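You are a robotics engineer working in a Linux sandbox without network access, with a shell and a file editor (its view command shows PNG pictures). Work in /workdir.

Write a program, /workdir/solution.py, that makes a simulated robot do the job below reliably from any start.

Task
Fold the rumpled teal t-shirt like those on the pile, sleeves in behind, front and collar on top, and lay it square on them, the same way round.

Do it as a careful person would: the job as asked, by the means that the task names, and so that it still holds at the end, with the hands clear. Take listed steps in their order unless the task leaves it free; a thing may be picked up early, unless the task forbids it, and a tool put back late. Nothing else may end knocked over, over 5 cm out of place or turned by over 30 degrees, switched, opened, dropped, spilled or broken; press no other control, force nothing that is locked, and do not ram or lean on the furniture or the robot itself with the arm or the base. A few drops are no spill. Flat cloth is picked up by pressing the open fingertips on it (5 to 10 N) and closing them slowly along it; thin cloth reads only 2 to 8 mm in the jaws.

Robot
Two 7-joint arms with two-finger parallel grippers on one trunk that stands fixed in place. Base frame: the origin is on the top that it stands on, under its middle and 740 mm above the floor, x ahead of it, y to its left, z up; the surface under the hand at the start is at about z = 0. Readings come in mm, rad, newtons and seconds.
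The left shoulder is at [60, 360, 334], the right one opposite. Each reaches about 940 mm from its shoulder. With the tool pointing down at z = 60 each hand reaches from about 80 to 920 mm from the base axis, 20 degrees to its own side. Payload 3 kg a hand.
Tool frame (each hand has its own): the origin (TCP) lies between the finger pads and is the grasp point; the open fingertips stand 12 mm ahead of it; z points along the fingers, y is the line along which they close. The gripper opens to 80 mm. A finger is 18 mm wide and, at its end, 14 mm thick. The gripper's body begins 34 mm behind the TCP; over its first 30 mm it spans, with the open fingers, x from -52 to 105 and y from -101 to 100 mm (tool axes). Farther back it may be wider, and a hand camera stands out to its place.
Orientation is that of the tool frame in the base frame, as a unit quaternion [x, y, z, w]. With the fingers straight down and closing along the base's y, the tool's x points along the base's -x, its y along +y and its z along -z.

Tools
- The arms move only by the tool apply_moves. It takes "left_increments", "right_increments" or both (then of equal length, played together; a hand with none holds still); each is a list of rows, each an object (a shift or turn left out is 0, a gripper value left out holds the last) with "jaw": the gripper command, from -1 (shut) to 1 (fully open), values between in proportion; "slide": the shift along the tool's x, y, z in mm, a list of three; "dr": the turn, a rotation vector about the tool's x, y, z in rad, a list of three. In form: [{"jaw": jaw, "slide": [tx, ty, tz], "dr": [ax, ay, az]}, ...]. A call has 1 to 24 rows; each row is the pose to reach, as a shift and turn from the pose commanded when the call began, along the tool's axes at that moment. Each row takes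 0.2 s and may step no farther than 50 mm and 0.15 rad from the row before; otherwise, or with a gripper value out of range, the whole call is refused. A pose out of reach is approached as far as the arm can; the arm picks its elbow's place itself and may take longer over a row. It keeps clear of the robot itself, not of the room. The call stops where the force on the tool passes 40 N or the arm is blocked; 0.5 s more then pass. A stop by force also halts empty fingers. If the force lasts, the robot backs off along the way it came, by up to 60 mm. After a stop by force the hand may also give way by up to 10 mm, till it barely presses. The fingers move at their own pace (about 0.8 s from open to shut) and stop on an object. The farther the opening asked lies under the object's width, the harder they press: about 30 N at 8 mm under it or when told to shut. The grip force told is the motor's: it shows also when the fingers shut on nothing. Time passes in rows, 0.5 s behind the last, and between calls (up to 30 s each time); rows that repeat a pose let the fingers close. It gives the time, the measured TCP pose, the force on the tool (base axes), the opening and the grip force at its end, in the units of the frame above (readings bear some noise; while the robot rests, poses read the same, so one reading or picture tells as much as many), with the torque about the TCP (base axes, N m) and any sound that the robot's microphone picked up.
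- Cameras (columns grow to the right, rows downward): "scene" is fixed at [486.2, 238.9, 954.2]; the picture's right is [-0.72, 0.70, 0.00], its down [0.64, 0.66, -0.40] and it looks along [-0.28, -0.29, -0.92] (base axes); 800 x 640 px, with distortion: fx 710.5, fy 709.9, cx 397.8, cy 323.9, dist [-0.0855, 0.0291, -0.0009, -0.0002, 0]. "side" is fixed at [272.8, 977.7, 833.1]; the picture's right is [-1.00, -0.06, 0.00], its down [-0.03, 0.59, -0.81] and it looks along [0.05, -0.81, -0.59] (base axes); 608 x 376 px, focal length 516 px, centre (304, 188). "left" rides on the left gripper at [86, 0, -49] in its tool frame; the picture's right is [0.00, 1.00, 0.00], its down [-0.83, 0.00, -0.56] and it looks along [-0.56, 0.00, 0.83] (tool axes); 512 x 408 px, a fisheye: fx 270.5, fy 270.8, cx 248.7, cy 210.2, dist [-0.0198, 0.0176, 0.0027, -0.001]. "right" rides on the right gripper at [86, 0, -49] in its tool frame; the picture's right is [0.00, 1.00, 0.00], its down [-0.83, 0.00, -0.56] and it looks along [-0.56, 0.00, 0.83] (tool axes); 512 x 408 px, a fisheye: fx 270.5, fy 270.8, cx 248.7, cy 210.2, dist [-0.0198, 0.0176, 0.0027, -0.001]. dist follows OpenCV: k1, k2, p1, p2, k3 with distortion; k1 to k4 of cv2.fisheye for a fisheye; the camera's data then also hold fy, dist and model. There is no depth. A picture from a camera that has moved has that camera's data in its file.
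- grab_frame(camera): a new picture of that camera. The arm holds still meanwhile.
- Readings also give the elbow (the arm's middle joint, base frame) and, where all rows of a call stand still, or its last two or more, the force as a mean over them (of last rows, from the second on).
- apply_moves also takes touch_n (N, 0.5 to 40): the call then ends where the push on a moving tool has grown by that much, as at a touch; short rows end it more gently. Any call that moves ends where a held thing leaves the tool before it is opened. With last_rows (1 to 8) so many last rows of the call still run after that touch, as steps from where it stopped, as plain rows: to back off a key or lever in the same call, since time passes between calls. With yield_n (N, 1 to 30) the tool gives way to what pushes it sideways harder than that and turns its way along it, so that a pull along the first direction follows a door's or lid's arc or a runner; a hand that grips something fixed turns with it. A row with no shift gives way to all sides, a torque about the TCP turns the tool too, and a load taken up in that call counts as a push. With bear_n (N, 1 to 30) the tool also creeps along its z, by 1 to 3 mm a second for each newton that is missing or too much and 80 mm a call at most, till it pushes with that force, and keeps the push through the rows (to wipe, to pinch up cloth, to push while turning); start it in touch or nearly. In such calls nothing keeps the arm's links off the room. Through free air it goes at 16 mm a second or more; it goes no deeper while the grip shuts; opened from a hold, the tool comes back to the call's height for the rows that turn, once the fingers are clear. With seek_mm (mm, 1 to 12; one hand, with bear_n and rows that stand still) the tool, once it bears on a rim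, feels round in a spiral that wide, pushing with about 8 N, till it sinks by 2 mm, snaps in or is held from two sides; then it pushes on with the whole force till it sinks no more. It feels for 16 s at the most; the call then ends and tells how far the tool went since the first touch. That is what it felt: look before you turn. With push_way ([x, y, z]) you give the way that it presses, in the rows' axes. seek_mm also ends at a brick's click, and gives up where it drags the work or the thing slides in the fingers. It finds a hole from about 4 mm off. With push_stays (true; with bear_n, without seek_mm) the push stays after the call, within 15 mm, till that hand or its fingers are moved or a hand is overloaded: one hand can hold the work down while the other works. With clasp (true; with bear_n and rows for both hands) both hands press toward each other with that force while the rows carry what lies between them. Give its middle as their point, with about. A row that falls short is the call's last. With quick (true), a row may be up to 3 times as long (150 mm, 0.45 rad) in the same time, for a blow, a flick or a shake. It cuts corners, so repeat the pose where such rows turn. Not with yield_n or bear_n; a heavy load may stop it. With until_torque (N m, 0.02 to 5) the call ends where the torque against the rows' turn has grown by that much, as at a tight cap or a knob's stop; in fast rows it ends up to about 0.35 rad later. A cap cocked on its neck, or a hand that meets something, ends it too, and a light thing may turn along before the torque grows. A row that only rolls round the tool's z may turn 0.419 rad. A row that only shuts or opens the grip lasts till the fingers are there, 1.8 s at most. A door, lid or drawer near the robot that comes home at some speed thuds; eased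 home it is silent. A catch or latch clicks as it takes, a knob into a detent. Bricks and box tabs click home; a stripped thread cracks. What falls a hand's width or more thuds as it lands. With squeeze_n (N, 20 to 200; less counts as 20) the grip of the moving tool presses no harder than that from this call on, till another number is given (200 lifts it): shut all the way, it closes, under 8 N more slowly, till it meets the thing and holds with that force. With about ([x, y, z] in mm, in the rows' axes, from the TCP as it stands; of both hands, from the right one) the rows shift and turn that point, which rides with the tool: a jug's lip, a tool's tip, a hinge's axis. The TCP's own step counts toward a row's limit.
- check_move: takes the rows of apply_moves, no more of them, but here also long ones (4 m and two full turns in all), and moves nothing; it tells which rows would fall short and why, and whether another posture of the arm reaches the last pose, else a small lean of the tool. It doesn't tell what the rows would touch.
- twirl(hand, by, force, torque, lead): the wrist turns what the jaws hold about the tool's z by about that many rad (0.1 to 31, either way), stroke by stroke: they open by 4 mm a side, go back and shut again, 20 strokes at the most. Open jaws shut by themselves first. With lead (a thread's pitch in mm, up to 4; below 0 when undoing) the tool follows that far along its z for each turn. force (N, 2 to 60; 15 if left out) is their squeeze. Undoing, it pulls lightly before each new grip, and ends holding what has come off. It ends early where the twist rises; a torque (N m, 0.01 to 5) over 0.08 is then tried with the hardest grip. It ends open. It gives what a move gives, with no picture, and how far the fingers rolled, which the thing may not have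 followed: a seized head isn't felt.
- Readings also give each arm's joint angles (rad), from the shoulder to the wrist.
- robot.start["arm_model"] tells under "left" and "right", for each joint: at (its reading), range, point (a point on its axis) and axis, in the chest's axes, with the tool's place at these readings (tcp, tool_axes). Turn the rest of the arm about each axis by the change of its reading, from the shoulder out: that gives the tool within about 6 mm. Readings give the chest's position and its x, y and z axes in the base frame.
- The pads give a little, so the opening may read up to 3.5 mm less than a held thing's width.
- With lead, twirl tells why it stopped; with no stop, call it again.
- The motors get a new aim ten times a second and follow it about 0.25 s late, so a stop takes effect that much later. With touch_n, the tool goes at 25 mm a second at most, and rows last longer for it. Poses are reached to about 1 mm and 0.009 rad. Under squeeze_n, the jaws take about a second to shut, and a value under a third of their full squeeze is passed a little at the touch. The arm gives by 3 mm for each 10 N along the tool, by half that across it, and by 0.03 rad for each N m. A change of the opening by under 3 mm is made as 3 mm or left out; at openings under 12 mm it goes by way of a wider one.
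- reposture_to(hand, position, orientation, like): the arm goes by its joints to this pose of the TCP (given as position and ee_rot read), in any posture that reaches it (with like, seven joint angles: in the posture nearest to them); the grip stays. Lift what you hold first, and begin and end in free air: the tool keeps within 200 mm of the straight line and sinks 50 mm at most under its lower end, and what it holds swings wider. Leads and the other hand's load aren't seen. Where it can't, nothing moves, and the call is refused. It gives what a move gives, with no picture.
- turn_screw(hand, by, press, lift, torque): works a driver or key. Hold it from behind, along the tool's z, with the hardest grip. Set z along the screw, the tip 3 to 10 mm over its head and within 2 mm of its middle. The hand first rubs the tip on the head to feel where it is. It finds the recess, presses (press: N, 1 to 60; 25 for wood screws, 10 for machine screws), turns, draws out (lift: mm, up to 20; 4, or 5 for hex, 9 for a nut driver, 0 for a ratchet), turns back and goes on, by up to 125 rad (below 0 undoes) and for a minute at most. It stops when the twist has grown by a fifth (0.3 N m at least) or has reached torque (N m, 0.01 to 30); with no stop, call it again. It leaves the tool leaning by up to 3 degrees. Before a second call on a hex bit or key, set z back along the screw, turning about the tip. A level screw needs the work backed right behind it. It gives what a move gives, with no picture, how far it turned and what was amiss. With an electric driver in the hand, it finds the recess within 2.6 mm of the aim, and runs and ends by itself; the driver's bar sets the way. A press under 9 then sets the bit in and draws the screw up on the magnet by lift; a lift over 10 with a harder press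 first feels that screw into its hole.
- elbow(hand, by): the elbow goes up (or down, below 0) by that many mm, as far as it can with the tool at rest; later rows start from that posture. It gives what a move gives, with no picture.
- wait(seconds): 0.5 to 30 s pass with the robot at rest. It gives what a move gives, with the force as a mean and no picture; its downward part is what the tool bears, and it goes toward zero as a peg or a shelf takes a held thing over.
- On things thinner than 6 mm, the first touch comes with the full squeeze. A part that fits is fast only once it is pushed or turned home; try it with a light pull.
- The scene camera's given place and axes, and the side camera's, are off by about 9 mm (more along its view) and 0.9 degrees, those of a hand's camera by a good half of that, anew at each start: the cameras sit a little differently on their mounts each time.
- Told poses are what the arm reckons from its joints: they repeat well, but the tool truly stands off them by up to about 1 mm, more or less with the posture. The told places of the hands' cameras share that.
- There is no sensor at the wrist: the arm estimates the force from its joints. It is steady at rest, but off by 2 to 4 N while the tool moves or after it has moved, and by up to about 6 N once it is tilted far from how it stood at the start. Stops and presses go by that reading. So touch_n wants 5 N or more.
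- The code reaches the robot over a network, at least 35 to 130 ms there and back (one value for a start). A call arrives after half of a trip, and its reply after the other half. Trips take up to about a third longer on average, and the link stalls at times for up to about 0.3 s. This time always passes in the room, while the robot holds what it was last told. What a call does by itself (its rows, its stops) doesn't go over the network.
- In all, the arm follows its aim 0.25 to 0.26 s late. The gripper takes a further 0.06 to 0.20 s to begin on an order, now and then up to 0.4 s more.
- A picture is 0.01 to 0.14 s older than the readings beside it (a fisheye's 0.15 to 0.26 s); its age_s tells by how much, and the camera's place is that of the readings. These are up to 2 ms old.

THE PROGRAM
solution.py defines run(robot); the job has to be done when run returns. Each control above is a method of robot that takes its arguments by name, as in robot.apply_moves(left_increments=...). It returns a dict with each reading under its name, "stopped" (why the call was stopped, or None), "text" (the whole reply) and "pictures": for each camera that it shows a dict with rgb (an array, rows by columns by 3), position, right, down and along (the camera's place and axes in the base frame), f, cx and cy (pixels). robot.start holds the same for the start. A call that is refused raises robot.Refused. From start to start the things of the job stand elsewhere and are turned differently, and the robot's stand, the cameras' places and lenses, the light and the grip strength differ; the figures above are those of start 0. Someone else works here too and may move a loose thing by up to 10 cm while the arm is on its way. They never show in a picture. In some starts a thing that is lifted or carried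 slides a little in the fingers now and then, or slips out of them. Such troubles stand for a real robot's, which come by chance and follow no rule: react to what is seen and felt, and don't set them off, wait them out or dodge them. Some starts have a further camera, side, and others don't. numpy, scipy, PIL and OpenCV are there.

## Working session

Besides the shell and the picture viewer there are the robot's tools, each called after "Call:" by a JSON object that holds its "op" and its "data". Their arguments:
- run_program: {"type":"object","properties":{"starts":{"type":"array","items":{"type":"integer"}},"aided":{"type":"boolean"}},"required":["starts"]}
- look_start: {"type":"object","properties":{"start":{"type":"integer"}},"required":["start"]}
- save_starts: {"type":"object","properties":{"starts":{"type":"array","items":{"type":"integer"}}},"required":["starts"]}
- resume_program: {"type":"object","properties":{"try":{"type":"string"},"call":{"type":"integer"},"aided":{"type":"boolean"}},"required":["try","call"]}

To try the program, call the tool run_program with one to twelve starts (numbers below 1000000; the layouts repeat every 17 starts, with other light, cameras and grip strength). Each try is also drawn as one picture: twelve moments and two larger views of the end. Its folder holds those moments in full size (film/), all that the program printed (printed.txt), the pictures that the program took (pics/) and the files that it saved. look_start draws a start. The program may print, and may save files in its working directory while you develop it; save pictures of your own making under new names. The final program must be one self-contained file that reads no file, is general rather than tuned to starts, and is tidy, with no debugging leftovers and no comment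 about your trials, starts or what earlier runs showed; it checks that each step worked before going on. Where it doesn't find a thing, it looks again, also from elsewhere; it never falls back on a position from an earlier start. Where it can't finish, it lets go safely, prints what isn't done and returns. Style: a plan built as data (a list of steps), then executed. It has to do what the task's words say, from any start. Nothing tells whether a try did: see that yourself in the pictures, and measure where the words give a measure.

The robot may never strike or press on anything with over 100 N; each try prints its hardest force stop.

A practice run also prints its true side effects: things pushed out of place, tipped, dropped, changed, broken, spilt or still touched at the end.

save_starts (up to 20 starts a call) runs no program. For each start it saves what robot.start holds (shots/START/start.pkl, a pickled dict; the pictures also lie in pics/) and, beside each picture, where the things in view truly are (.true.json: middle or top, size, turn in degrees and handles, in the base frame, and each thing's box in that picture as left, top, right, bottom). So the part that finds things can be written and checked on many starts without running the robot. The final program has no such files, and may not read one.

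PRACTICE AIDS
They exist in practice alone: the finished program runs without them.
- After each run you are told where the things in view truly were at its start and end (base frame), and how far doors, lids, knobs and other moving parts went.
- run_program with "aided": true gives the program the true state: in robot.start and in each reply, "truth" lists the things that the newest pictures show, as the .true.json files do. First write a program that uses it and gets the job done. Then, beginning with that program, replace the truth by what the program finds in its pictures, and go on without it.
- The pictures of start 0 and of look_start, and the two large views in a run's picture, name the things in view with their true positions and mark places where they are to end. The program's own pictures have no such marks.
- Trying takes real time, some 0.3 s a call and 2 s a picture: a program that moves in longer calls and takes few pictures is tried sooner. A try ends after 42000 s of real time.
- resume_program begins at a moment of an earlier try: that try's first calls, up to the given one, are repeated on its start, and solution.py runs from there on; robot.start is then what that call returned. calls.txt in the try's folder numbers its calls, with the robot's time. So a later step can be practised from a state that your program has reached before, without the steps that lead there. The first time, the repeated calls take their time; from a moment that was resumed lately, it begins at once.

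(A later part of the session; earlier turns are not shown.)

Call:
{"op": "run_program", "data": {"starts": [51,52,53,54,57,58,60,62,63,64,65,67], "aided": true}}

```text
start 51: the program ran to its end; ended at 53 s after 46 calls; force stops 0; side effects: none; picture: runs/009_start51/film.png
truly, at the start (base frame, mm): teal t-shirt middle [337.0, -287.0, 11.0], its own corners (two of the hem, then the upper outer ends) [[394.0, -145.0, 2.0], [542.0, -366.0, 2.0], [263.0, -436.0, 3.0], [280.0, -98.0, 1.0]], the middle of its top edge [219.0, -310.0, 3.0], 55% lying open; folded teal t-shirt middle [388.0, 212.0, 31.0], turned 118.0 degrees; folded blue t-shirt middle [382.0, 207.0, 10.0], turned 115.0 degrees
truly, at the end (base frame, mm): teal t-shirt middle [429.0, -168.0, 7.0], its own corners (two of the hem, then the upper outer ends) [[582.0, -344.0, 2.0], [419.0, -400.0, 4.0], [427.0, -65.0, 11.0], [596.0, -34.0, 4.0]], the middle of its top edge [349.0, 5.0, 2.0], 76% lying open; folded teal t-shirt middle [388.0, 212.0, 31.0], turned 118.0 degrees; folded blue t-shirt middle [382.0, 207.0, 10.0], turned 115.0 degrees
truly, parts that move: green mailer left inner wall turns from 90 (shut) to 0 (open) degrees: -0 at the start, -0 to -0 on the way, -0 at the end; green mailer left wall top turns from 90 (shut) to 0 (open) degrees: -0 at the start, -0 to -0 on the way, -0 at the end; green mailer left outer wall turns from 90 (shut) to 0 (open) degrees: -0 at the start, -0 to -0 on the way, -0 at the end
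Not done: turn it over with one side folded in - the shirt does not lie flat on its front

start 52: the program ran to its end; ended at 114 s after 94 calls; force stops 0; side effects: none; picture: runs/009_start52/film.png
truly, at the start (base frame, mm): teal t-shirt middle [334.0, -299.0, 11.0], its own corners (two of the hem, then the upper outer ends) [[379.0, -153.0, 2.0], [545.0, -361.0, 2.0], [273.0, -454.0, 3.0], [262.0, -115.0, 1.0]], the middle of its top edge [218.0, -332.0, 3.0], 55% lying open; folded teal t-shirt middle [432.0, 261.0, 31.0], turned 106.0 degrees; folded blue t-shirt middle [423.0, 249.0, 10.0], turned 103.0 degrees
truly, at the end (base frame, mm): teal t-shirt middle [448.0, 266.0, 54.0], its own corners (two of the hem, then the upper outer ends) [[366.0, 193.0, 50.0], [354.0, 272.0, 50.0], [457.0, 222.0, 67.0], [438.0, 279.0, 46.0]], the middle of its top edge [349.0, 229.0, 47.0], 27% lying open; folded teal t-shirt middle [432.0, 261.0, 31.0], turned 106.0 degrees; wax bar middle [360.0, 470.0, 9.0], turned 82.0 degrees; candle tin middle [480.0, 480.0, 10.0], turned 100.0 degrees; folded blue t-shirt middle [423.0, 249.0, 10.0], turned 103.0 degrees; green mailer left inner wall middle [455.0, 606.0, 2.0], turned to -0.0 degrees (shut 90.0, open 0.0); green mailer left wall top middle [455.0, 640.0, 2.0], turned to -0.0 degrees (shut 90.0, open 0.0); green mailer left outer wall middle [455.0, 675.0, 2.0], turned to -0.0 degrees (shut 90.0, open 0.0); green mailer left back ear middle [379.0, 690.0, 2.0], turned to 0.0 degrees (shut 90.0, open 0.0); green mailer left lid wing middle [301.0, 695.0, 2.0], turned to 0.0 degrees (shut 90.0, open 0.0); green mailer left front ear middle [531.0, 690.0, 2.0], turned to -0.0 degrees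 (shut 90.0, open 0.0)
truly, parts that move: green mailer left inner wall turns from 90 (shut) to 0 (open) degrees: -0 at the start, -0 to -0 on the way, -0 at the end; green mailer left wall top turns from 90 (shut) to 0 (open) degrees: -0 at the start, -0 to -0 on the way, -0 at the end; green mailer left outer wall turns from 90 (shut) to 0 (open) degrees: -0 at the start, -0 to -0 on the way, -0 at the end; green mailer left front ear turns from 90 (shut) to 0 (open) degrees: -0 at the start, -0 to -0 on the way, -0 at the end; green mailer left back ear turns from 90 (shut) to 0 (open) degrees: 0 at the start, 0 to 0 on the way, 0 at the end; green mailer left lid wing turns from 90 (shut) to 0 (open) degrees: 0 at the start, 0 to 0 on the way, 0 at the end

start 53: the program ran to its end; ended at 121 s after 95 calls; force stops 0; side effects: none; picture: runs/009_start53/film.png
truly, at the start (base frame, mm): teal t-shirt middle [315.0, -378.0, 11.0], its own corners (two of the hem, then the upper outer ends) [[398.0, -249.0, 2.0], [502.0, -494.0, 2.0], [216.0, -511.0, 3.0], [295.0, -182.0, 1.0]], the middle of its top edge [195.0, -378.0, 3.0], 55% lying open; folded teal t-shirt middle [338.0, 114.0, 31.0], turned 76.0 degrees; folded blue t-shirt middle [328.0, 115.0, 10.0], turned 73.0 degrees
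truly, at the end (base frame, mm): teal t-shirt middle [366.0, 117.0, 61.0], its own corners (two of the hem, then the upper outer ends) [[239.0, 69.0, 53.0], [276.0, 146.0, 63.0], [377.0, 108.0, 69.0], [397.0, 91.0, 47.0]], the middle of its top edge [289.0, 166.0, 65.0], 24% lying open; folded teal t-shirt middle [338.0, 115.0, 31.0], turned 76.0 degrees; candle tin middle [430.0, 380.0, 10.0], turned 100.0 degrees; folded blue t-shirt middle [328.0, 115.0, 10.0], turned 73.0 degrees; wax bar middle [310.0, 370.0, 9.0], turned 82.0 degrees; green mailer left inner wall middle [405.0, 506.0, 2.0], turned to -0.0 degrees (shut 90.0, open 0.0); green mailer left wall top middle [405.0, 540.0, 2.0], turned to -0.0 degrees (shut 90.0, open 0.0); green mailer left outer wall middle [405.0, 575.0, 2.0], turned to -0.0 degrees (shut 90.0, open 0.0)
truly, parts that move: green mailer left inner wall turns from 90 (shut) to 0 (open) degrees: -0 at the start, -0 to -0 on the way, -0 at the end; green mailer left wall top turns from 90 (shut) to 0 (open) degrees: -0 at the start, -0 to -0 on the way, -0 at the end; green mailer left outer wall turns from 90 (shut) to 0 (open) degrees: -0 at the start, -0 to -0 on the way, -0 at the end; green mailer left front ear turns from 90 (shut) to 0 (open) degrees: -0 at the start, -0 to -0 on the way, -0 at the end; green mailer left back ear turns from 90 (shut) to 0 (open) degrees: 0 at the start, 0 to 0 on the way, 0 at the end; green mailer left lid wing turns from 90 (shut) to 0 (open) degrees: 0 at the start, 0 to 0 on the way, 0 at the end

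start 54: the program ran to its end; ended at 107 s after 92 calls; force stops 0; side effects: none; picture: runs/009_start54/film.png
truly, at the start (base frame, mm): teal t-shirt middle [341.0, -99.0, 11.0], its own corners (two of the hem, then the upper outer ends) [[453.0, 7.0, 2.0], [494.0, -257.0, 2.0], [212.0, -203.0, 3.0], [370.0, 97.0, 1.0]], the middle of its top edge [224.0, -70.0, 3.0], 55% lying open; folded teal t-shirt middle [322.0, 339.0, 31.0], turned 95.0 degrees; folded blue t-shirt middle [310.0, 331.0, 10.0], turned 93.0 degrees; candle tin middle [480.0, 580.0, 10.0], turned 100.0 degrees
truly, at the end (base frame, mm): teal t-shirt middle [328.0, 341.0, 54.0], its own corners (two of the hem, then the upper outer ends) [[236.0, 281.0, 55.0], [216.0, 351.0, 54.0], [324.0, 284.0, 56.0], [325.0, 370.0, 49.0]], the middle of its top edge [226.0, 315.0, 54.0], 26% lying open; folded teal t-shirt middle [322.0, 339.0, 31.0], turned 95.0 degrees; wax bar middle [360.0, 570.0, 9.0], turned 82.0 degrees; candle tin middle [480.0, 580.0, 10.0], turned 100.0 degrees; folded blue t-shirt middle [310.0, 331.0, 10.0], turned 93.0 degrees; green mailer left inner wall middle [455.0, 706.0, 2.0], turned to -0.0 degrees (shut 90.0, open 0.0); green mailer left wall top middle [455.0, 740.0, 2.0], turned to -0.0 degrees (shut 90.0, open 0.0); green mailer left outer wall middle [455.0, 775.0, 2.0], turned to -0.0 degrees (shut 90.0, open 0.0); green mailer left back ear middle [379.0, 790.0, 2.0], turned to 0.0 degrees (shut 90.0, open 0.0); green mailer left lid wing middle [301.0, 795.0, 2.0], turned to 0.0 degrees (shut 90.0, open 0.0); green mailer left front ear middle [532.0, 790.0, 2.0], turned to -0.0 degrees (shut 90.0, open 0.0)
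truly, parts that move: green mailer left lid wing turns from 90 (shut) to 0 (open) degrees: 0 at the start, 0 to 0 on the way, 0 at the end; green mailer left front ear turns from 90 (shut) to 0 (open) degrees: -0 at the start, -0 to -0 on the way, -0 at the end; green mailer left inner wall turns from 90 (shut) to 0 (open) degrees: -0 at the start, -0 to -0 on the way, -0 at the end; green mailer left wall top turns from 90 (shut) to 0 (open) degrees: -0 at the start, -0 to -0 on the way, -0 at the end; green mailer left outer wall turns from 90 (shut) to 0 (open) degrees: -0 at the start, -0 to -0 on the way, -0 at the end; green mailer left back ear turns from 90 (shut) to 0 (open) degrees: 0 at the start, 0 to 0 on the way, 0 at the end

start 57: the program ran to its end; ended at 23 s after 23 calls; force stops 0; side effects: cs shirt is still touched; picture: runs/009_start57/film.png
truly, at the start (base frame, mm): teal t-shirt middle [316.0, -267.0, 11.0], its own corners (two of the hem, then the upper outer ends) [[363.0, -121.0, 2.0], [526.0, -332.0, 2.0], [254.0, -421.0, 3.0], [247.0, -82.0, 1.0]], the middle of its top edge [200.0, -298.0, 3.0], 55% lying open; folded teal t-shirt middle [337.0, 130.0, 31.0], turned 106.0 degrees; folded blue t-shirt middle [327.0, 118.0, 10.0], turned 103.0 degrees
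truly, at the end (base frame, mm): teal t-shirt middle [404.0, -192.0, 11.0], its own corners (two of the hem, then the upper outer ends) [[252.0, -378.0, 66.0], [537.0, -381.0, 48.0], [581.0, -116.0, -11.0], [257.0, -55.0, 16.0]], the middle of its top edge [407.0, -1.0, 2.0], 74% lying open; folded teal t-shirt middle [337.0, 130.0, 31.0], turned 106.0 degrees
truly, parts that move: green mailer left inner wall turns from 90 (shut) to 0 (open) degrees: -0 at the start, -0 to -0 on the way, -0 at the end; green mailer left wall top turns from 90 (shut) to 0 (open) degrees: -0 at the start, -0 to -0 on the way, -0 at the end; green mailer left outer wall turns from 90 (shut) to 0 (open) degrees: -0 at the start, -0 to -0 on the way, -0 at the end; green mailer left front ear turns from 90 (shut) to 0 (open) degrees: -0 at the start, -0 to -0 on the way, -0 at the end; green mailer left back ear turns from 90 (shut) to 0 (open) degrees: 0 at the start, 0 to 0 on the way, 0 at the end
Not done: spread the shirt out, front up - a hand did not get through (out of reach)

start 58: the program ran to its end; ended at 120 s after 95 calls; force stops 0; side effects: none; picture: runs/009_start58/film.png
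truly, at the start (base frame, mm): teal t-shirt middle [296.0, -102.0, 11.0], its own corners (two of the hem, then the upper outer ends) [[340.0, 45.0, 2.0], [508.0, -163.0, 2.0], [237.0, -258.0, 3.0], [223.0, 81.0, 1.0]], the middle of its top edge [181.0, -136.0, 3.0], 55% lying open; folded teal t-shirt middle [280.0, 350.0, 31.0], turned 95.0 degrees; folded blue t-shirt middle [268.0, 342.0, 10.0], turned 93.0 degrees
truly, at the end (base frame, mm): teal t-shirt middle [291.0, 349.0, 56.0], its own corners (two of the hem, then the upper outer ends) [[206.0, 285.0, 53.0], [188.0, 370.0, 52.0], [286.0, 302.0, 58.0], [282.0, 388.0, 51.0]], the middle of its top edge [199.0, 348.0, 45.0], 25% lying open; folded teal t-shirt middle [280.0, 350.0, 31.0], turned 95.0 degrees; candle tin middle [430.0, 580.0, 10.0], turned 100.0 degrees; wax bar middle [310.0, 570.0, 9.0], turned 82.0 degrees; folded blue t-shirt middle [268.0, 342.0, 10.0], turned 93.0 degrees; green mailer left inner wall middle [405.0, 706.0, 2.0], turned to -0.0 degrees (shut 90.0, open 0.0); green mailer left wall top middle [405.0, 740.0, 2.0], turned to -0.0 degrees (shut 90.0, open 0.0); green mailer left outer wall middle [405.0, 775.0, 2.0], turned to -0.0 degrees (shut 90.0, open 0.0); green mailer left back ear middle [329.0, 790.0, 2.0], turned to 0.0 degrees (shut 90.0, open 0.0); green mailer left front ear middle [481.0, 790.0, 2.0], turned to -0.0 degrees (shut 90.0, open 0.0); green mailer left lid wing middle [251.0, 795.0, 2.0], turned to 0.0 degrees (shut 90.0, open 0.0)
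truly, parts that move: green mailer left lid wing turns from 90 (shut) to 0 (open) degrees: 0 at the start, 0 to 0 on the way, 0 at the end; green mailer left front ear turns from 90 (shut) to 0 (open) degrees: -0 at the start, -0 to -0 on the way, -0 at the end; green mailer left inner wall turns from 90 (shut) to 0 (open) degrees: -0 at the start, -0 to -0 on the way, -0 at the end; green mailer left wall top turns from 90 (shut) to 0 (open) degrees: -0 at the start, -0 to -0 on the way, -0 at the end; green mailer left outer wall turns from 90 (shut) to 0 (open) degrees: -0 at the start, -0 to -0 on the way, -0 at the end; green mailer left back ear turns from 90 (shut) to 0 (open) degrees: 0 at the start, 0 to 0 on the way, 0 at the end

start 60: the program ran to its end; ended at 23 s after 23 calls; force stops 0; side effects: cs shirt is still touched; picture: runs/009_start60/film.png
truly, at the start (base frame, mm): teal t-shirt middle [300.0, -157.0, 11.0], its own corners (two of the hem, then the upper outer ends) [[392.0, -34.0, 2.0], [478.0, -286.0, 2.0], [191.0, -283.0, 3.0], [295.0, 40.0, 1.0]], the middle of its top edge [180.0, -149.0, 3.0], 55% lying open; folded teal t-shirt middle [303.0, 164.0, 31.0], turned 58.0 degrees
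truly, at the end (base frame, mm): teal t-shirt middle [408.0, -180.0, 7.0], its own corners (two of the hem, then the upper outer ends) [[254.0, -360.0, 67.0], [544.0, -369.0, 33.0], [565.0, -81.0, -74.0], [234.0, -53.0, 16.0]], the middle of its top edge [402.0, 6.0, 2.0], 77% lying open; folded teal t-shirt middle [303.0, 164.0, 31.0], turned 58.0 degrees
truly, parts that move: green mailer left inner wall turns from 90 (shut) to 0 (open) degrees: -0 at the start, -0 to -0 on the way, -0 at the end
Not done: spread the shirt out, front up - a hand did not get through (out of reach)

start 62: the program ran to its end; ended at 50 s after 46 calls; force stops 0; side effects: none; picture: runs/009_start62/film.png
truly, at the start (base frame, mm): teal t-shirt middle [294.0, -145.0, 11.0], its own corners (two of the hem, then the upper outer ends) [[375.0, -15.0, 2.0], [482.0, -259.0, 2.0], [196.0, -280.0, 3.0], [271.0, 51.0, 1.0]], the middle of its top edge [173.0, -147.0, 3.0], 55% lying open; folded teal t-shirt middle [402.0, 186.0, 31.0], turned 84.0 degrees; folded blue t-shirt middle [392.0, 188.0, 10.0], turned 82.0 degrees
truly, at the end (base frame, mm): teal t-shirt middle [380.0, -173.0, 8.0], its own corners (two of the hem, then the upper outer ends) [[536.0, -349.0, 2.0], [374.0, -402.0, 5.0], [380.0, -72.0, 29.0], [523.0, -58.0, 1.0]], the middle of its top edge [300.0, -2.0, 2.0], 73% lying open; folded teal t-shirt middle [402.0, 186.0, 31.0], turned 84.0 degrees; folded blue t-shirt middle [392.0, 188.0, 10.0], turned 82.0 degrees
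truly, parts that move: green mailer left inner wall turns from 90 (shut) to 0 (open) degrees: -0 at the start, -0 to -0 on the way, -0 at the end
Not done: turn it over with one side folded in - the shirt does not lie flat on its front

start 63: the program ran to its end; ended at 30 s after 26 calls; force stops 0; side effects: none; picture: runs/009_start63/film.png
truly, at the start (base frame, mm): teal t-shirt middle [309.0, -135.0, 11.0], its own corners (two of the hem, then the upper outer ends) [[406.0, -16.0, 2.0], [481.0, -272.0, 2.0], [194.0, -256.0, 3.0], [311.0, 62.0, 1.0]], the middle of its top edge [189.0, -122.0, 3.0], 54% lying open; folded teal t-shirt middle [307.0, 198.0, 31.0], turned 67.0 degrees
truly, at the end (base frame, mm): teal t-shirt middle [407.0, -155.0, 3.0], its own corners (two of the hem, then the upper outer ends) [[266.0, -388.0, 13.0], [542.0, -362.0, 19.0], [560.0, -41.0, -46.0], [236.0, -28.0, 15.0]], the middle of its top edge [399.0, 34.0, 2.0], 85% lying open; folded teal t-shirt middle [307.0, 198.0, 31.0], turned 67.0 degrees
truly, parts that move: green mailer left inner wall turns from 90 (shut) to 0 (open) degrees: -0 at the start, -0 to -0 on the way, -0 at the end
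Not done: spread the shirt out, front up - a hand did not get through (out of reach)

start 64: the program ran to its end; ended at 107 s after 92 calls; force stops 0; side effects: none; picture: runs/009_start64/film.png
truly, at the start (base frame, mm): teal t-shirt middle [341.0, -336.0, 11.0], its own corners (two of the hem, then the upper outer ends) [[409.0, -198.0, 2.0], [539.0, -431.0, 2.0], [256.0, -478.0, 3.0], [300.0, -142.0, 1.0]], the middle of its top edge [221.0, -349.0, 3.0], 55% lying open; folded teal t-shirt middle [297.0, 157.0, 31.0], turned 116.0 degrees
truly, at the end (base frame, mm): teal t-shirt middle [305.0, 166.0, 54.0], its own corners (two of the hem, then the upper outer ends) [[243.0, 58.0, 60.0], [198.0, 134.0, 59.0], [320.0, 119.0, 62.0], [294.0, 183.0, 49.0]], the middle of its top edge [213.0, 135.0, 64.0], 28% lying open; folded teal t-shirt middle [297.0, 157.0, 31.0], turned 116.0 degrees; wax bar middle [360.0, 370.0, 9.0], turned 82.0 degrees; candle tin middle [480.0, 380.0, 10.0], turned 100.0 degrees; folded blue t-shirt middle [290.0, 152.0, 10.0], turned 113.0 degrees; green mailer left inner wall middle [455.0, 506.0, 2.0], turned to -0.0 degrees (shut 90.0, open 0.0); green mailer left wall top middle [455.0, 540.0, 2.0], turned to -0.0 degrees (shut 90.0, open 0.0); green mailer left back ear middle [379.0, 590.0, 2.0], turned to 0.0 degrees (shut 90.0, open 0.0); green mailer left lid wing middle [301.0, 595.0, 2.0], turned to 0.0 degrees (shut 90.0, open 0.0); green mailer left outer wall middle [455.0, 575.0, 2.0], turned to -0.0 degrees (shut 90.0, open 0.0); green mailer left front ear middle [531.0, 590.0, 2.0], turned to -0.0 degrees (shut 90.0, open 0.0)
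truly, parts that move: green mailer left inner wall turns from 90 (shut) to 0 (open) degrees: -0 at the start, -0 to -0 on the way, -0 at the end; green mailer left wall top turns from 90 (shut) to 0 (open) degrees: -0 at the start, -0 to -0 on the way, -0 at the end; green mailer left outer wall turns from 90 (shut) to 0 (open) degrees: -0 at the start, -0 to -0 on the way, -0 at the end; green mailer left back ear turns from 90 (shut) to 0 (open) degrees: 0 at the start, 0 to 0 on the way, 0 at the end; green mailer left front ear turns from 90 (shut) to 0 (open) degrees: -0 at the start, -0 to -0 on the way, -0 at the end; green mailer left lid wing turns from 90 (shut) to 0 (open) degrees: 0 at the start, 0 to 0 on the way, 0 at the end

start 65: the program ran to its end; ended at 114 s after 95 calls; force stops 0; side effects: none; picture: runs/009_start65/film.png
truly, at the start (base frame, mm): teal t-shirt middle [296.0, -153.0, 11.0], its own corners (two of the hem, then the upper outer ends) [[351.0, -9.0, 2.0], [503.0, -228.0, 2.0], [226.0, -303.0, 3.0], [237.0, 36.0, 1.0]], the middle of its top edge [179.0, -178.0, 3.0], 55% lying open; folded teal t-shirt middle [272.0, 221.0, 31.0], turned 116.0 degrees; folded blue t-shirt middle [265.0, 215.0, 10.0], turned 113.0 degrees
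truly, at the end (base frame, mm): teal t-shirt middle [254.0, 233.0, 53.0], its own corners (two of the hem, then the upper outer ends) [[215.0, 122.0, 55.0], [160.0, 187.0, 51.0], [267.0, 196.0, 58.0], [245.0, 244.0, 46.0]], the middle of its top edge [160.0, 180.0, 51.0], 30% lying open; folded teal t-shirt middle [272.0, 221.0, 31.0], turned 116.0 degrees; wax bar middle [310.0, 520.0, 9.0], turned 82.0 degrees; candle tin middle [430.0, 530.0, 10.0], turned 100.0 degrees; folded blue t-shirt middle [265.0, 215.0, 10.0], turned 113.0 degrees; green mailer left inner wall middle [405.0, 656.0, 2.0], turned to -0.0 degrees (shut 90.0, open 0.0); green mailer left wall top middle [405.0, 690.0, 2.0], turned to -0.0 degrees (shut 90.0, open 0.0); green mailer left outer wall middle [405.0, 725.0, 2.0], turned to -0.0 degrees (shut 90.0, open 0.0); green mailer left back ear middle [329.0, 740.0, 2.0], turned to 0.0 degrees (shut 90.0, open 0.0)
truly, parts that move: green mailer left inner wall turns from 90 (shut) to 0 (open) degrees: -0 at the start, -0 to -0 on the way, -0 at the end; green mailer left wall top turns from 90 (shut) to 0 (open) degrees: -0 at the start, -0 to -0 on the way, -0 at the end; green mailer left outer wall turns from 90 (shut) to 0 (open) degrees: -0 at the start, -0 to -0 on the way, -0 at the end; green mailer left back ear turns from 90 (shut) to 0 (open) degrees: 0 at the start, 0 to 0 on the way, 0 at the end

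start 67: the program ran to its end; ended at 116 s after 95 calls; force stops 0; side effects: none; picture: runs/009_start67/film.png
truly, at the start (base frame, mm): teal t-shirt middle [370.0, -323.0, 11.0], its own corners (two of the hem, then the upper outer ends) [[412.0, -175.0, 2.0], [582.0, -380.0, 2.0], [313.0, -479.0, 3.0], [294.0, -140.0, 1.0]], the middle of its top edge [255.0, -358.0, 3.0], 55% lying open; folded teal t-shirt middle [416.0, 243.0, 31.0], turned 116.0 degrees; folded blue t-shirt middle [409.0, 238.0, 10.0], turned 113.0 degrees
truly, at the end (base frame, mm): teal t-shirt middle [430.0, 257.0, 55.0], its own corners (two of the hem, then the upper outer ends) [[364.0, 160.0, 55.0], [330.0, 247.0, 58.0], [440.0, 226.0, 51.0], [427.0, 274.0, 47.0]], the middle of its top edge [344.0, 225.0, 56.0], 27% lying open; folded teal t-shirt middle [416.0, 243.0, 31.0], turned 116.0 degrees; wax bar middle [360.0, 470.0, 9.0], turned 82.0 degrees; folded blue t-shirt middle [409.0, 238.0, 10.0], turned 113.0 degrees; candle tin middle [480.0, 480.0, 10.0], turned 100.0 degrees; green mailer left inner wall middle [455.0, 606.0, 2.0], turned to -0.0 degrees (shut 90.0, open 0.0); green mailer left wall top middle [455.0, 640.0, 2.0], turned to -0.0 degrees (shut 90.0, open 0.0); green mailer left back ear middle [379.0, 690.0, 2.0], turned to 0.0 degrees (shut 90.0, open 0.0); green mailer left outer wall middle [455.0, 675.0, 2.0], turned to -0.0 degrees (shut 90.0, open 0.0); green mailer left lid wing middle [301.0, 695.0, 2.0], turned to 0.0 degrees (shut 90.0, open 0.0)
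truly, parts that move: green mailer left inner wall turns from 90 (shut) to 0 (open) degrees: -0 at the start, -0 to -0 on the way, -0 at the end; green mailer left wall top turns from 90 (shut) to 0 (open) degrees: -0 at the start, -0 to -0 on the way, -0 at the end; green mailer left outer wall turns from 90 (shut) to 0 (open) degrees: -0 at the start, -0 to -0 on the way, -0 at the end; green mailer left front ear turns from 90 (shut) to 0 (open) degrees: -0 at the start, -0 to -0 on the way, -0 at the end; green mailer left back ear turns from 90 (shut) to 0 (open) degrees: 0 at the start, 0 to 0 on the way, 0 at the end; green mailer left lid wing turns from 90 (shut) to 0 (open) degrees: 0 at the start, 0 to 0 on the way, 0 at the end
```

```bash
cd /workdir && ls && ls runs | tail -20 && wc -l src/*.py
```

```text
build.sh
cstat.py
dbg.py
exp
fake.py
geo.py
kin.py
lib.py
lib_old.py
log.txt
mk.sh
mk_check.sh
mock.py
mont.py
pics
runs
shots
solution.py
src
st.py
start0
t1.py
t2.py
t3.py
t4.py
t_cal.py
t_flat.py
t_hem.py
t_p.py
t_w.py
t_wood.py
tmp
view.py
vt.py
008_start40
008_start41
008_start43
008_start45
008_start46
008_start47
008_start48
008_start50
009_start51
009_start52
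009_start53
009_start54
009_start57
009_start58
009_start60
009_start62
009_start63
009_start64
009_start65
009_start67
   73 src/1_head.py
  172 src/2_vision.py
  164 src/3_shapes.py
  175 src/4_arms.py
  283 src/5_steps.py
  867 total
```

```bash
cd /workdir && cat src/1_head.py src/2_vision.py src/3_shapes.py
```

```text
"""Folds the rumpled t-shirt like those on the pile and lays it square on them.

The shirt is hung by its hem and laid out front up. It is turned over about one side's fold line,
which makes the first side fold; the other side is folded in; the collar half goes over the hem half.
The packet is then taken by its open end and laid on the pile. Every step begins with a look.
Lengths are in mm and angles in degrees, in the base frame.
"""
from collections import namedtuple

import cv2
import numpy as np
from scipy import ndimage
from scipy.spatial.transform import Rotation

HANDS = ('left', 'right')
SIDE = {'left': 1, 'right': -1}
SHOULDER = {'left': np.array([60., 360., 334.]), 'right': np.array([60., -360., 334.])}

HEM_LENGTH = 304
CANDLE = 133    # from the top of the collar to the middle of the printed candle
FLAT = 3        # height of cloth that lies on the table
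BEND = 11       # cloth that a fold takes up


class Trouble(Exception):
    """A step did not work."""


def way(degrees):
    return np.array([np.cos(np.radians(degrees)), np.sin(np.radians(degrees))])


def heading(v):
    return np.degrees(np.arctan2(v[1], v[0]))


def left_of(v):
    return np.array([-v[1], v[0]])


def size(v):
    return np.linalg.norm(v, axis=-1)


def unit(v):
    return v / size(v)


def at(xy, z):
    return np.array([xy[0], xy[1], z], float)


def wrapped(degrees):
    return (degrees + 180) % 360 - 180


class Frame:
    """Axes on the table: u along a heading, v to the left of it."""

    def __init__(self, origin, degrees):
        self.origin, self.degrees = np.array(origin, float), degrees
        self.u, self.v = way(degrees), way(degrees + 90)

    def point(self, u, v):
        return self.origin + np.multiply.outer(u, self.u) + np.multiply.outer(v, self.v)

    def coords(self, points):
        return (points - self.origin) @ self.u, (points - self.origin) @ self.v

    def moved(self, u=0., v=0., turn=0.):
        return Frame(self.point(u, v), self.degrees + turn)


# ---------------------------------------------------------------- pictures

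CELL = 2.
GRID = np.stack(np.meshgrid(np.arange(80, 720, CELL), np.arange(-720, 560, CELL), indexing='ij'), -1)


def cells(points):
    """Where points of the table lie in a map of it, as (rows, columns)."""
    return np.moveaxis((np.asarray(points) - GRID[0, 0]) / CELL, -1, 0)


def read_map(chart, points):
    return ndimage.map_coordinates(chart.astype(np.float32), cells(points), order=1, mode='nearest')


def disc(radius):
    width = 2 * int(radius / CELL) + 1
    return cv2.getStructuringElement(cv2.MORPH_ELLIPSE, (width, width))


def grown(mask, by):
    change = cv2.dilate if by > 0 else cv2.erode
    return change(mask.astype(np.uint8), disc(abs(by))) > 0


def pieces(mask, least_area):
    """The connected parts of a map with their holes filled, largest first."""
    labels, count = ndimage.label(mask)
    areas = np.bincount(labels.ravel(), minlength=count + 1)[1:] * CELL ** 2
    return [ndimage.binary_fill_holes(labels == i + 1) for i in np.argsort(-areas) if areas[i] >= least_area]


def outline(mask):
    """The border of a map's largest part, counterclockwise and evenly spaced."""
    found, _ = cv2.findContours(mask.astype(np.uint8), cv2.RETR_EXTERNAL, cv2.CHAIN_APPROX_NONE)
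    border = max(found, key=len)[:, 0, ::-1] * CELL + GRID[0, 0]
    if cv2.contourArea(border.astype(np.float32), oriented=True) < 0:
        border = border[::-1]
    return spaced(ndimage.gaussian_filter1d(border, 1, axis=0, mode='wrap'), CELL)


def spaced(polygon, step):
    ring = np.vstack([polygon, polygon[:1]])
    run = np.r_[0, np.cumsum(size(np.diff(ring, axis=0)))]
    return np.stack([np.interp(np.arange(0, run[-1], step), run, column) for column in ring.T], -1)


class View:
    """A picture from a hand's fisheye camera, which can be laid out on a level plane."""

    def __init__(self, picture, hand, opening, mount=np.zeros(6), wood=None):
        self.picture, self.hand, self.opening = picture, hand, opening
        self.set_mount(mount)
        light = np.log(cv2.GaussianBlur(picture['rgb'].astype(np.float32), (0, 0), 0.7) + 3)
        self.grey = light.mean(-1)
        tints = np.diff(light, axis=-1)
        self.wood = self.wood_tint(tints) if wood is None else wood
        self.green, self.blue = np.moveaxis(tints - self.wood, -1, 0)

    def wood_tint(self, tints):
        """The table's tint in this camera: that of the reddest large share of what lies below it."""
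        bench = GRID[50:220:3, 160:500:3]
        samples = self.sample(tints, bench, 0)[self.sees(bench, 0)]
        if len(samples) < 50:
            samples = tints.reshape(-1, 2)
        return np.median(samples[samples[:, 0] < np.percentile(samples[:, 0], 10) + 0.2], axis=0)

    def set_mount(self, mount):
        """Corrects the camera's told place by a shift and a turn in its own axes."""
        told = np.array([self.picture[axis] for axis in ('right', 'down', 'along')], float)
        self.position = np.array(self.picture['position'], float) + mount[:3] @ told
        self.axes = Rotation.from_rotvec(mount[3:] @ told).apply(told)

    def rays(self, points, z):
        places = np.concatenate([points, np.full(points.shape[:-1] + (1,), float(z))], -1)
        return places - self.position

    def pixels(self, points, z):
        x, y, depth = np.moveaxis(self.rays(points, z) @ self.axes.T, -1, 0)
        off_axis = np.hypot(x, y) + 1e-9
        angle = np.minimum(np.arctan2(off_axis, depth), 1.4)
        bent = angle * (1 + sum(k * angle ** (2 * i + 2) for i, k in enumerate(self.picture['dist'])))
        return (self.picture['cx'] + self.picture['f'] * x / off_axis * bent,
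                self.picture['cy'] + self.picture['fy'] * y / off_axis * bent, angle)

    def sample(self, image, points, z):
        column, row, _ = self.pixels(points, z)
        return cv2.remap(image, column.astype(np.float32), row.astype(np.float32), cv2.INTER_LINEAR)

    def sees(self, points, z):
        """Which points lie in the picture and are not behind the hand's own fingers."""
        column, row, angle = self.pixels(points, z)
        height, width = self.grey.shape
        x, y, depth = np.moveaxis(self.rays(points, z) @ self.axes.T, -1, 0)
        between_fingers = np.abs(x) < (self.opening / 2 - 12) / 105 * depth
        return ((column > 3) & (column < width - 4) & (row > 3) & (row < height - 4) & (angle < 1.05)
                & ((y < 0.25 * depth) | (between_fingers & (y < 0.6 * depth))))

    def colours(self, z):
        """Maps of where it shows teal cloth and where bare wood, on the plane at height z."""
        seen = self.sees(GRID, z)
        green, blue = self.sample(self.green, GRID, z), self.sample(self.blue, GRID, z)
        return seen & (green > 0.29) & (blue > 0.1) & (blue < 0.62), seen & (green < 0.27) & (blue < 0.2)


def teal_map(views, z):
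    """Where the views agree on teal cloth at height z."""
    teal, wood = np.any([view.colours(z) for view in views], axis=0)
    return grown(grown(teal & ~wood, -2), 2)


def grain(view, points, blur):
    """The table's grain as a view shows it, where that is usable, and how it changes with the mount."""
    wood = (np.abs(view.sample(view.green, points, 0)) < 0.1) & (np.abs(view.sample(view.blue, points, 0)) < 0.14)
    usable = ndimage.binary_erosion(ndimage.binary_closing(wood) & view.sees(points, 0), iterations=3).astype(np.float32)

    def smooth(chart, width):
        return cv2.GaussianBlur(chart * usable, (0, 0), width) / (cv2.GaussianBlur(usable, (0, 0), width) + 1e-4)

    grey = view.sample(view.grey, points, 0)
    band = smooth(grey, blur) - smooth(grey, 2.5 * blur)
    band /= np.sqrt(smooth(band ** 2, 12) + 1e-5)
    rays = view.rays(points, 0)
    slope = np.stack(np.gradient(band, points[1, 0, 0] - points[0, 0, 0]), -1)
    pull = np.concatenate([slope, -(slope * rays[..., :2]).sum(-1, keepdims=True) / rays[..., 2:]], -1)
    change = -np.concatenate([pull @ view.axes.T, np.cross(rays, pull) @ view.axes.T], -1)
    return band, ndimage.binary_erosion(usable, iterations=2) * (-rays[..., 2] / size(rays)) ** 2, change


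def calibrate(views, far_edge):
    """The hand cameras' errors of mounting, from how the table's grain matches between views."""
    points = np.stack(np.meshgrid(np.arange(140, far_edge - 15, 3.), np.arange(-420, 440, 3.), indexing='ij'), -1)
    mounts, stiffness = np.zeros(12), np.diag(np.tile(np.repeat([1 / 3.5 ** 2, 1 / 0.007 ** 2], 3), 2))
    first = [6 * HANDS.index(view.hand) for view in views]
    for blur in (4, 4, 3, 3, 2, 2, 1.5, 1.5, 1, 1, 1):
        maps = [grain(view, points, blur) for view in views]
        normal, pull = stiffness.copy(), stiffness @ mounts
        for i, (band_a, weight_a, change_a) in enumerate(maps):
            for j, (band_b, weight_b, change_b) in enumerate(maps[:i]):
                both = weight_a * weight_b > 0
                miss = (band_a - band_b)[both]
                rows = np.zeros((len(miss), 12))
                rows[:, first[i]:first[i] + 6] += change_a[both]
                rows[:, first[j]:first[j] + 6] -= change_b[both]
                weighted = rows.T * ((weight_a * weight_b)[both] / (1 + miss ** 2) / (4 * blur ** 2))
                normal += weighted @ rows
                pull += weighted @ miss
        mounts -= 1.5 * np.linalg.solve(normal, pull)
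        for view, k in zip(views, first):
            view.set_mount(mounts[k:k + 6])
    return dict(zip(HANDS, mounts.reshape(2, 6)))


def table_edges(views):
    """The x of the table's far edge and the y of its right edge: where the wood gives way to the floor."""
    paler = []
    for view in views:
        bare = view.sees(GRID, 0) & (view.sample(view.green, GRID, 0) < 0.25)
        paler.append(np.ma.array(view.sample(view.blue, GRID, 0), mask=~bare))
    paler = np.ma.median(np.ma.stack(paler), axis=0)

    def step(profile, places, least):
        rise = ndimage.gaussian_filter1d(np.interp(np.arange(len(places)), *np.ma.nonzero(profile + 9),
                                                   profile.compressed()), 3, order=1) * (np.abs(places) > least)
        return places[rise.argmax()] if rise.max() > 0.005 else places[-1]

    xs, ys = GRID[:, 0, 0], GRID[0, :, 1]
    far = step(np.ma.median(paler[:, np.abs(ys) < 350], axis=1), xs, 450)
    right = step(np.ma.median(paler[(xs > 250) & (xs < far - 10)][:, ys < 0], axis=0)[::-1], ys[ys < 0][::-1], 300)
    return far, right


# ---------------------------------------------------------------- shapes

def straight(xs, ys, slack=3.):
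    """Offset and slope of the line that most of the points follow."""
    good = np.isfinite(ys)
    xs, ys = xs[good], ys[good]
    if len(xs) < 4:
        raise Trouble('an edge of the cloth is out of sight')
    slopes = np.tan(np.radians(np.arange(-25, 25.1, 0.5)))
    offsets = ys - slopes[:, None] * xs
    cost = np.minimum(np.abs(offsets[:, :, None] - offsets[:, None, :]), slack).sum(-1)
    row, column = np.unravel_index(cost.argmin(), cost.shape)
    near = np.abs(offsets[row] - offsets[row, column]) < slack
    return np.polyfit(xs[near], ys[near], 1)[::-1] if near.sum() > 2 else (offsets[row, column], slopes[row])


class Shape:
    """A piece of cloth seen from above."""

    def __init__(self, mask, views=(), z=FLAT):
        self.mask, self.border = mask, outline(mask)
        self.printed = print_map(views, self, z) if views else np.zeros_like(mask)
        self.area, self.centre = mask.sum() * CELL ** 2, GRID[mask].mean(0)

    def reach(self, frame, axis, sign, places):
        """How far it reaches toward one end of the frame's axis, at places on the other axis."""
        u, v = frame.coords(self.border)
        out, across = (u, v) if axis == 'u' else (v, u)
        near = np.abs(across - np.reshape(places, (-1, 1))) < CELL * 1.5
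        far = np.where(near, sign * out, -np.inf).max(-1) + CELL / 2
        return np.where(np.isfinite(far), sign * far, np.nan)

    def side(self, frame, sign, first, last):
        places = np.linspace(first, last, 40)
        return straight(places, self.reach(frame, 'v', sign, places))

    def end(self, frame, sign, v, half_width=8):
        """The u of one of its ends, about a given v."""
        found = self.reach(frame, 'u', sign, np.linspace(v - half_width, v + half_width, 9))
        if not np.isfinite(found).any():
            raise Trouble('an end of the cloth is not where it should be')
        return np.nanmedian(found)

    def squared(self, frame, first, last):
        """The frame moved onto the line midway between the two sides, and the width between them."""
        for _ in range(2):
            left, right = self.side(frame, 1, first, last), self.side(frame, -1, first, last)
            frame = frame.moved(0, (left[0] + right[0]) / 2, np.degrees(np.arctan((left[1] + right[1]) / 2)))
        return frame, left[0] - right[0] + (left[1] - right[1]) * (first + last) / 2

    def has_moved(self, views, pile):
        """Whether views from close by show wood where it lay, or cloth where there was none."""
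        wrong = np.zeros_like(self.mask)
        for view in views:
            teal, wood = view.colours(FLAT)
            offsets = GRID - view.position[:2]
            hidden = np.any([read_map(grown(self.mask, 14) | (pile.gap(GRID) < 14), GRID - offsets * z / view.position[2])
                             for z in (0, 20, 45)], axis=0)
            wrong |= (size(offsets) < 190) & ((wood & grown(self.mask, -12)) | (teal & ~hidden))
        wrong = grown(wrong & ~grown(self.printed, 12), -4)
        note('moved?', wrong.sum() * CELL ** 2)  #dbg
        return wrong.sum() * CELL ** 2 > 1e9


def print_map(views, shape, z):
    """Where a piece of cloth shows the pale print of the shirt's front."""
    shares = [np.ma.array(view.sample(view.green, GRID, z) < 0.27, mask=~view.sees(GRID, z)) for view in views]
    return (np.ma.mean(np.ma.stack(shares), axis=0).filled(0) >= 0.5) & grown(shape.mask, -8)


class Pile:
    """The folded shirts. The frame lies in their middle, with u from the collar to the fold."""
    TOP = 42

    def __init__(self, views):
        choices = []
        for mask in pieces(grown(grown(ndimage.binary_fill_holes(teal_map(views, self.TOP - 10)), -14), 14), 25000):
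            shape = Shape(mask)
            centre, sides, degrees = cv2.minAreaRect(shape.border.astype(np.float32))
            pale = print_map(views, shape, self.TOP - 4)
            if pale.sum() * CELL ** 2 > 400 and max(sides) < 290 and shape.area > 0.85 * sides[0] * sides[1]:
                frame = Frame(centre, degrees + 90 * (sides[1] > sides[0]))
                frame = frame.moved(turn=180 * (frame.coords(GRID[pale].mean(0))[0] < 0))
                choices.append((shape.centre[1], shape, frame))
        if not choices:
            raise Trouble('the pile is not to be seen')
        _, self.shape, frame = max(choices, key=lambda choice: choice[0])
        frame, self.width = self.shape.squared(frame, -70, 85)
        fold, collar = self.shape.end(frame, 1, 0, 60), frame.coords(self.shape.border)[0].min() - 2 * CELL
        self.length = fold - collar
        self.frame = Frame(frame.point((fold + collar) / 2, 0), wrapped(frame.degrees))

    def gap(self, points):
        """How far points lie outside the pile."""
        beyond = np.abs(np.stack(self.frame.coords(points), -1)) - [self.length / 2, self.width / 2]
        return size(np.maximum(beyond, 0)) + np.minimum(beyond.max(-1), 0)


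def loose_shirt(views, pile, z):
    found = pieces(teal_map(views, z) & (pile.gap(GRID) > 12) & (GRID[..., 1] < pile.frame.origin[1] + 100), 20000)
    if not found:
        raise Trouble('the shirt is not to be seen')
    return Shape(found[0], views)


def straight_runs(border, slack=3.5):
    """Start and count of the longest straight stretch of a border from each of its points on."""
    twice, runs = np.vstack([border, border]), []
    for start in range(0, len(border), 2):
        count = 20
        while count < len(border) // 2:
            run = twice[start:start + count + 2] - twice[start]
            if np.ptp(run @ left_of(unit(run[-1]))) > slack:
                break
            count += 2
        runs.append((start, count))
    return runs


def find_hem(shape):
    """Where to pinch the hem's two ends, the heading out of the hem, and how much hem lies between.

    The hem is the longest straight edge. Where a part of it is doubled under, its corner is the
    tip that looks out from beneath the cloth a little farther on.
    """
    border = shape.border
    start, count = max(straight_runs(border), key=lambda run: run[1])
    ring = np.roll(border, -start, axis=0)
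    middle = ring[count // 6:count - count // 6]
    frame = Frame(middle.mean(0), heading(middle[-1] - middle[0]) - 90)
    offset, slope = straight(*frame.coords(middle)[::-1])
    frame = frame.moved(offset + CELL / 2, 0, -np.degrees(np.arctan(slope)))
    ends = {hand: shape.side(frame, side, -30, -8)[0] for hand, side in SIDE.items()}
    missing = HEM_LENGTH - (ends['left'] - ends['right'])
    places = {hand: frame.point(-8, ends[hand] - 18 * side) for hand, side in SIDE.items()}
    span = ends['left'] - ends['right'] - 36
    back, on = np.roll(border, 8, axis=0) - border, np.roll(border, -8, axis=0) - border
    bend = wrapped(heading(on.T) - heading(-back.T))
    tips = []
    for hand in HANDS if missing > 35 else ():
        apart = size(border - frame.point(0, ends[hand]))
        tips += [(bend[i], hand, i) for i in np.flatnonzero((apart > 0.5 * missing) & (apart < missing + 15))]
    if tips and max(tips)[0] > 50:
        _, hand, i = max(tips)
        places[hand] = border[i] + 2 * unit(unit(back[i]) + unit(on[i]))
        span = HEM_LENGTH - 30
    return places, wrapped(frame.degrees), span


def find_chest(views, shape):
    """The frame of a shirt that lies front up, from its printed candle: u runs from the collar to the hem."""
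    pale = print_map(views, shape, FLAT)
    candles = pieces(grown(grown(pale, -10), 10), 600)
    if not candles:
        raise Trouble('the front of the shirt is not on top')
    candle = GRID[candles[0]].mean(0)
    frame = Frame(candle, heading(shape.centre - candle))
    u, v = frame.coords(GRID)
    flame = pale & (u < -31) & (u > -65) & (np.abs(v) < 30)
    if flame.sum() * CELL ** 2 > 60:
        frame = Frame(candle, heading(candle - GRID[flame].mean(0)))
    return frame.moved(-CANDLE)
```

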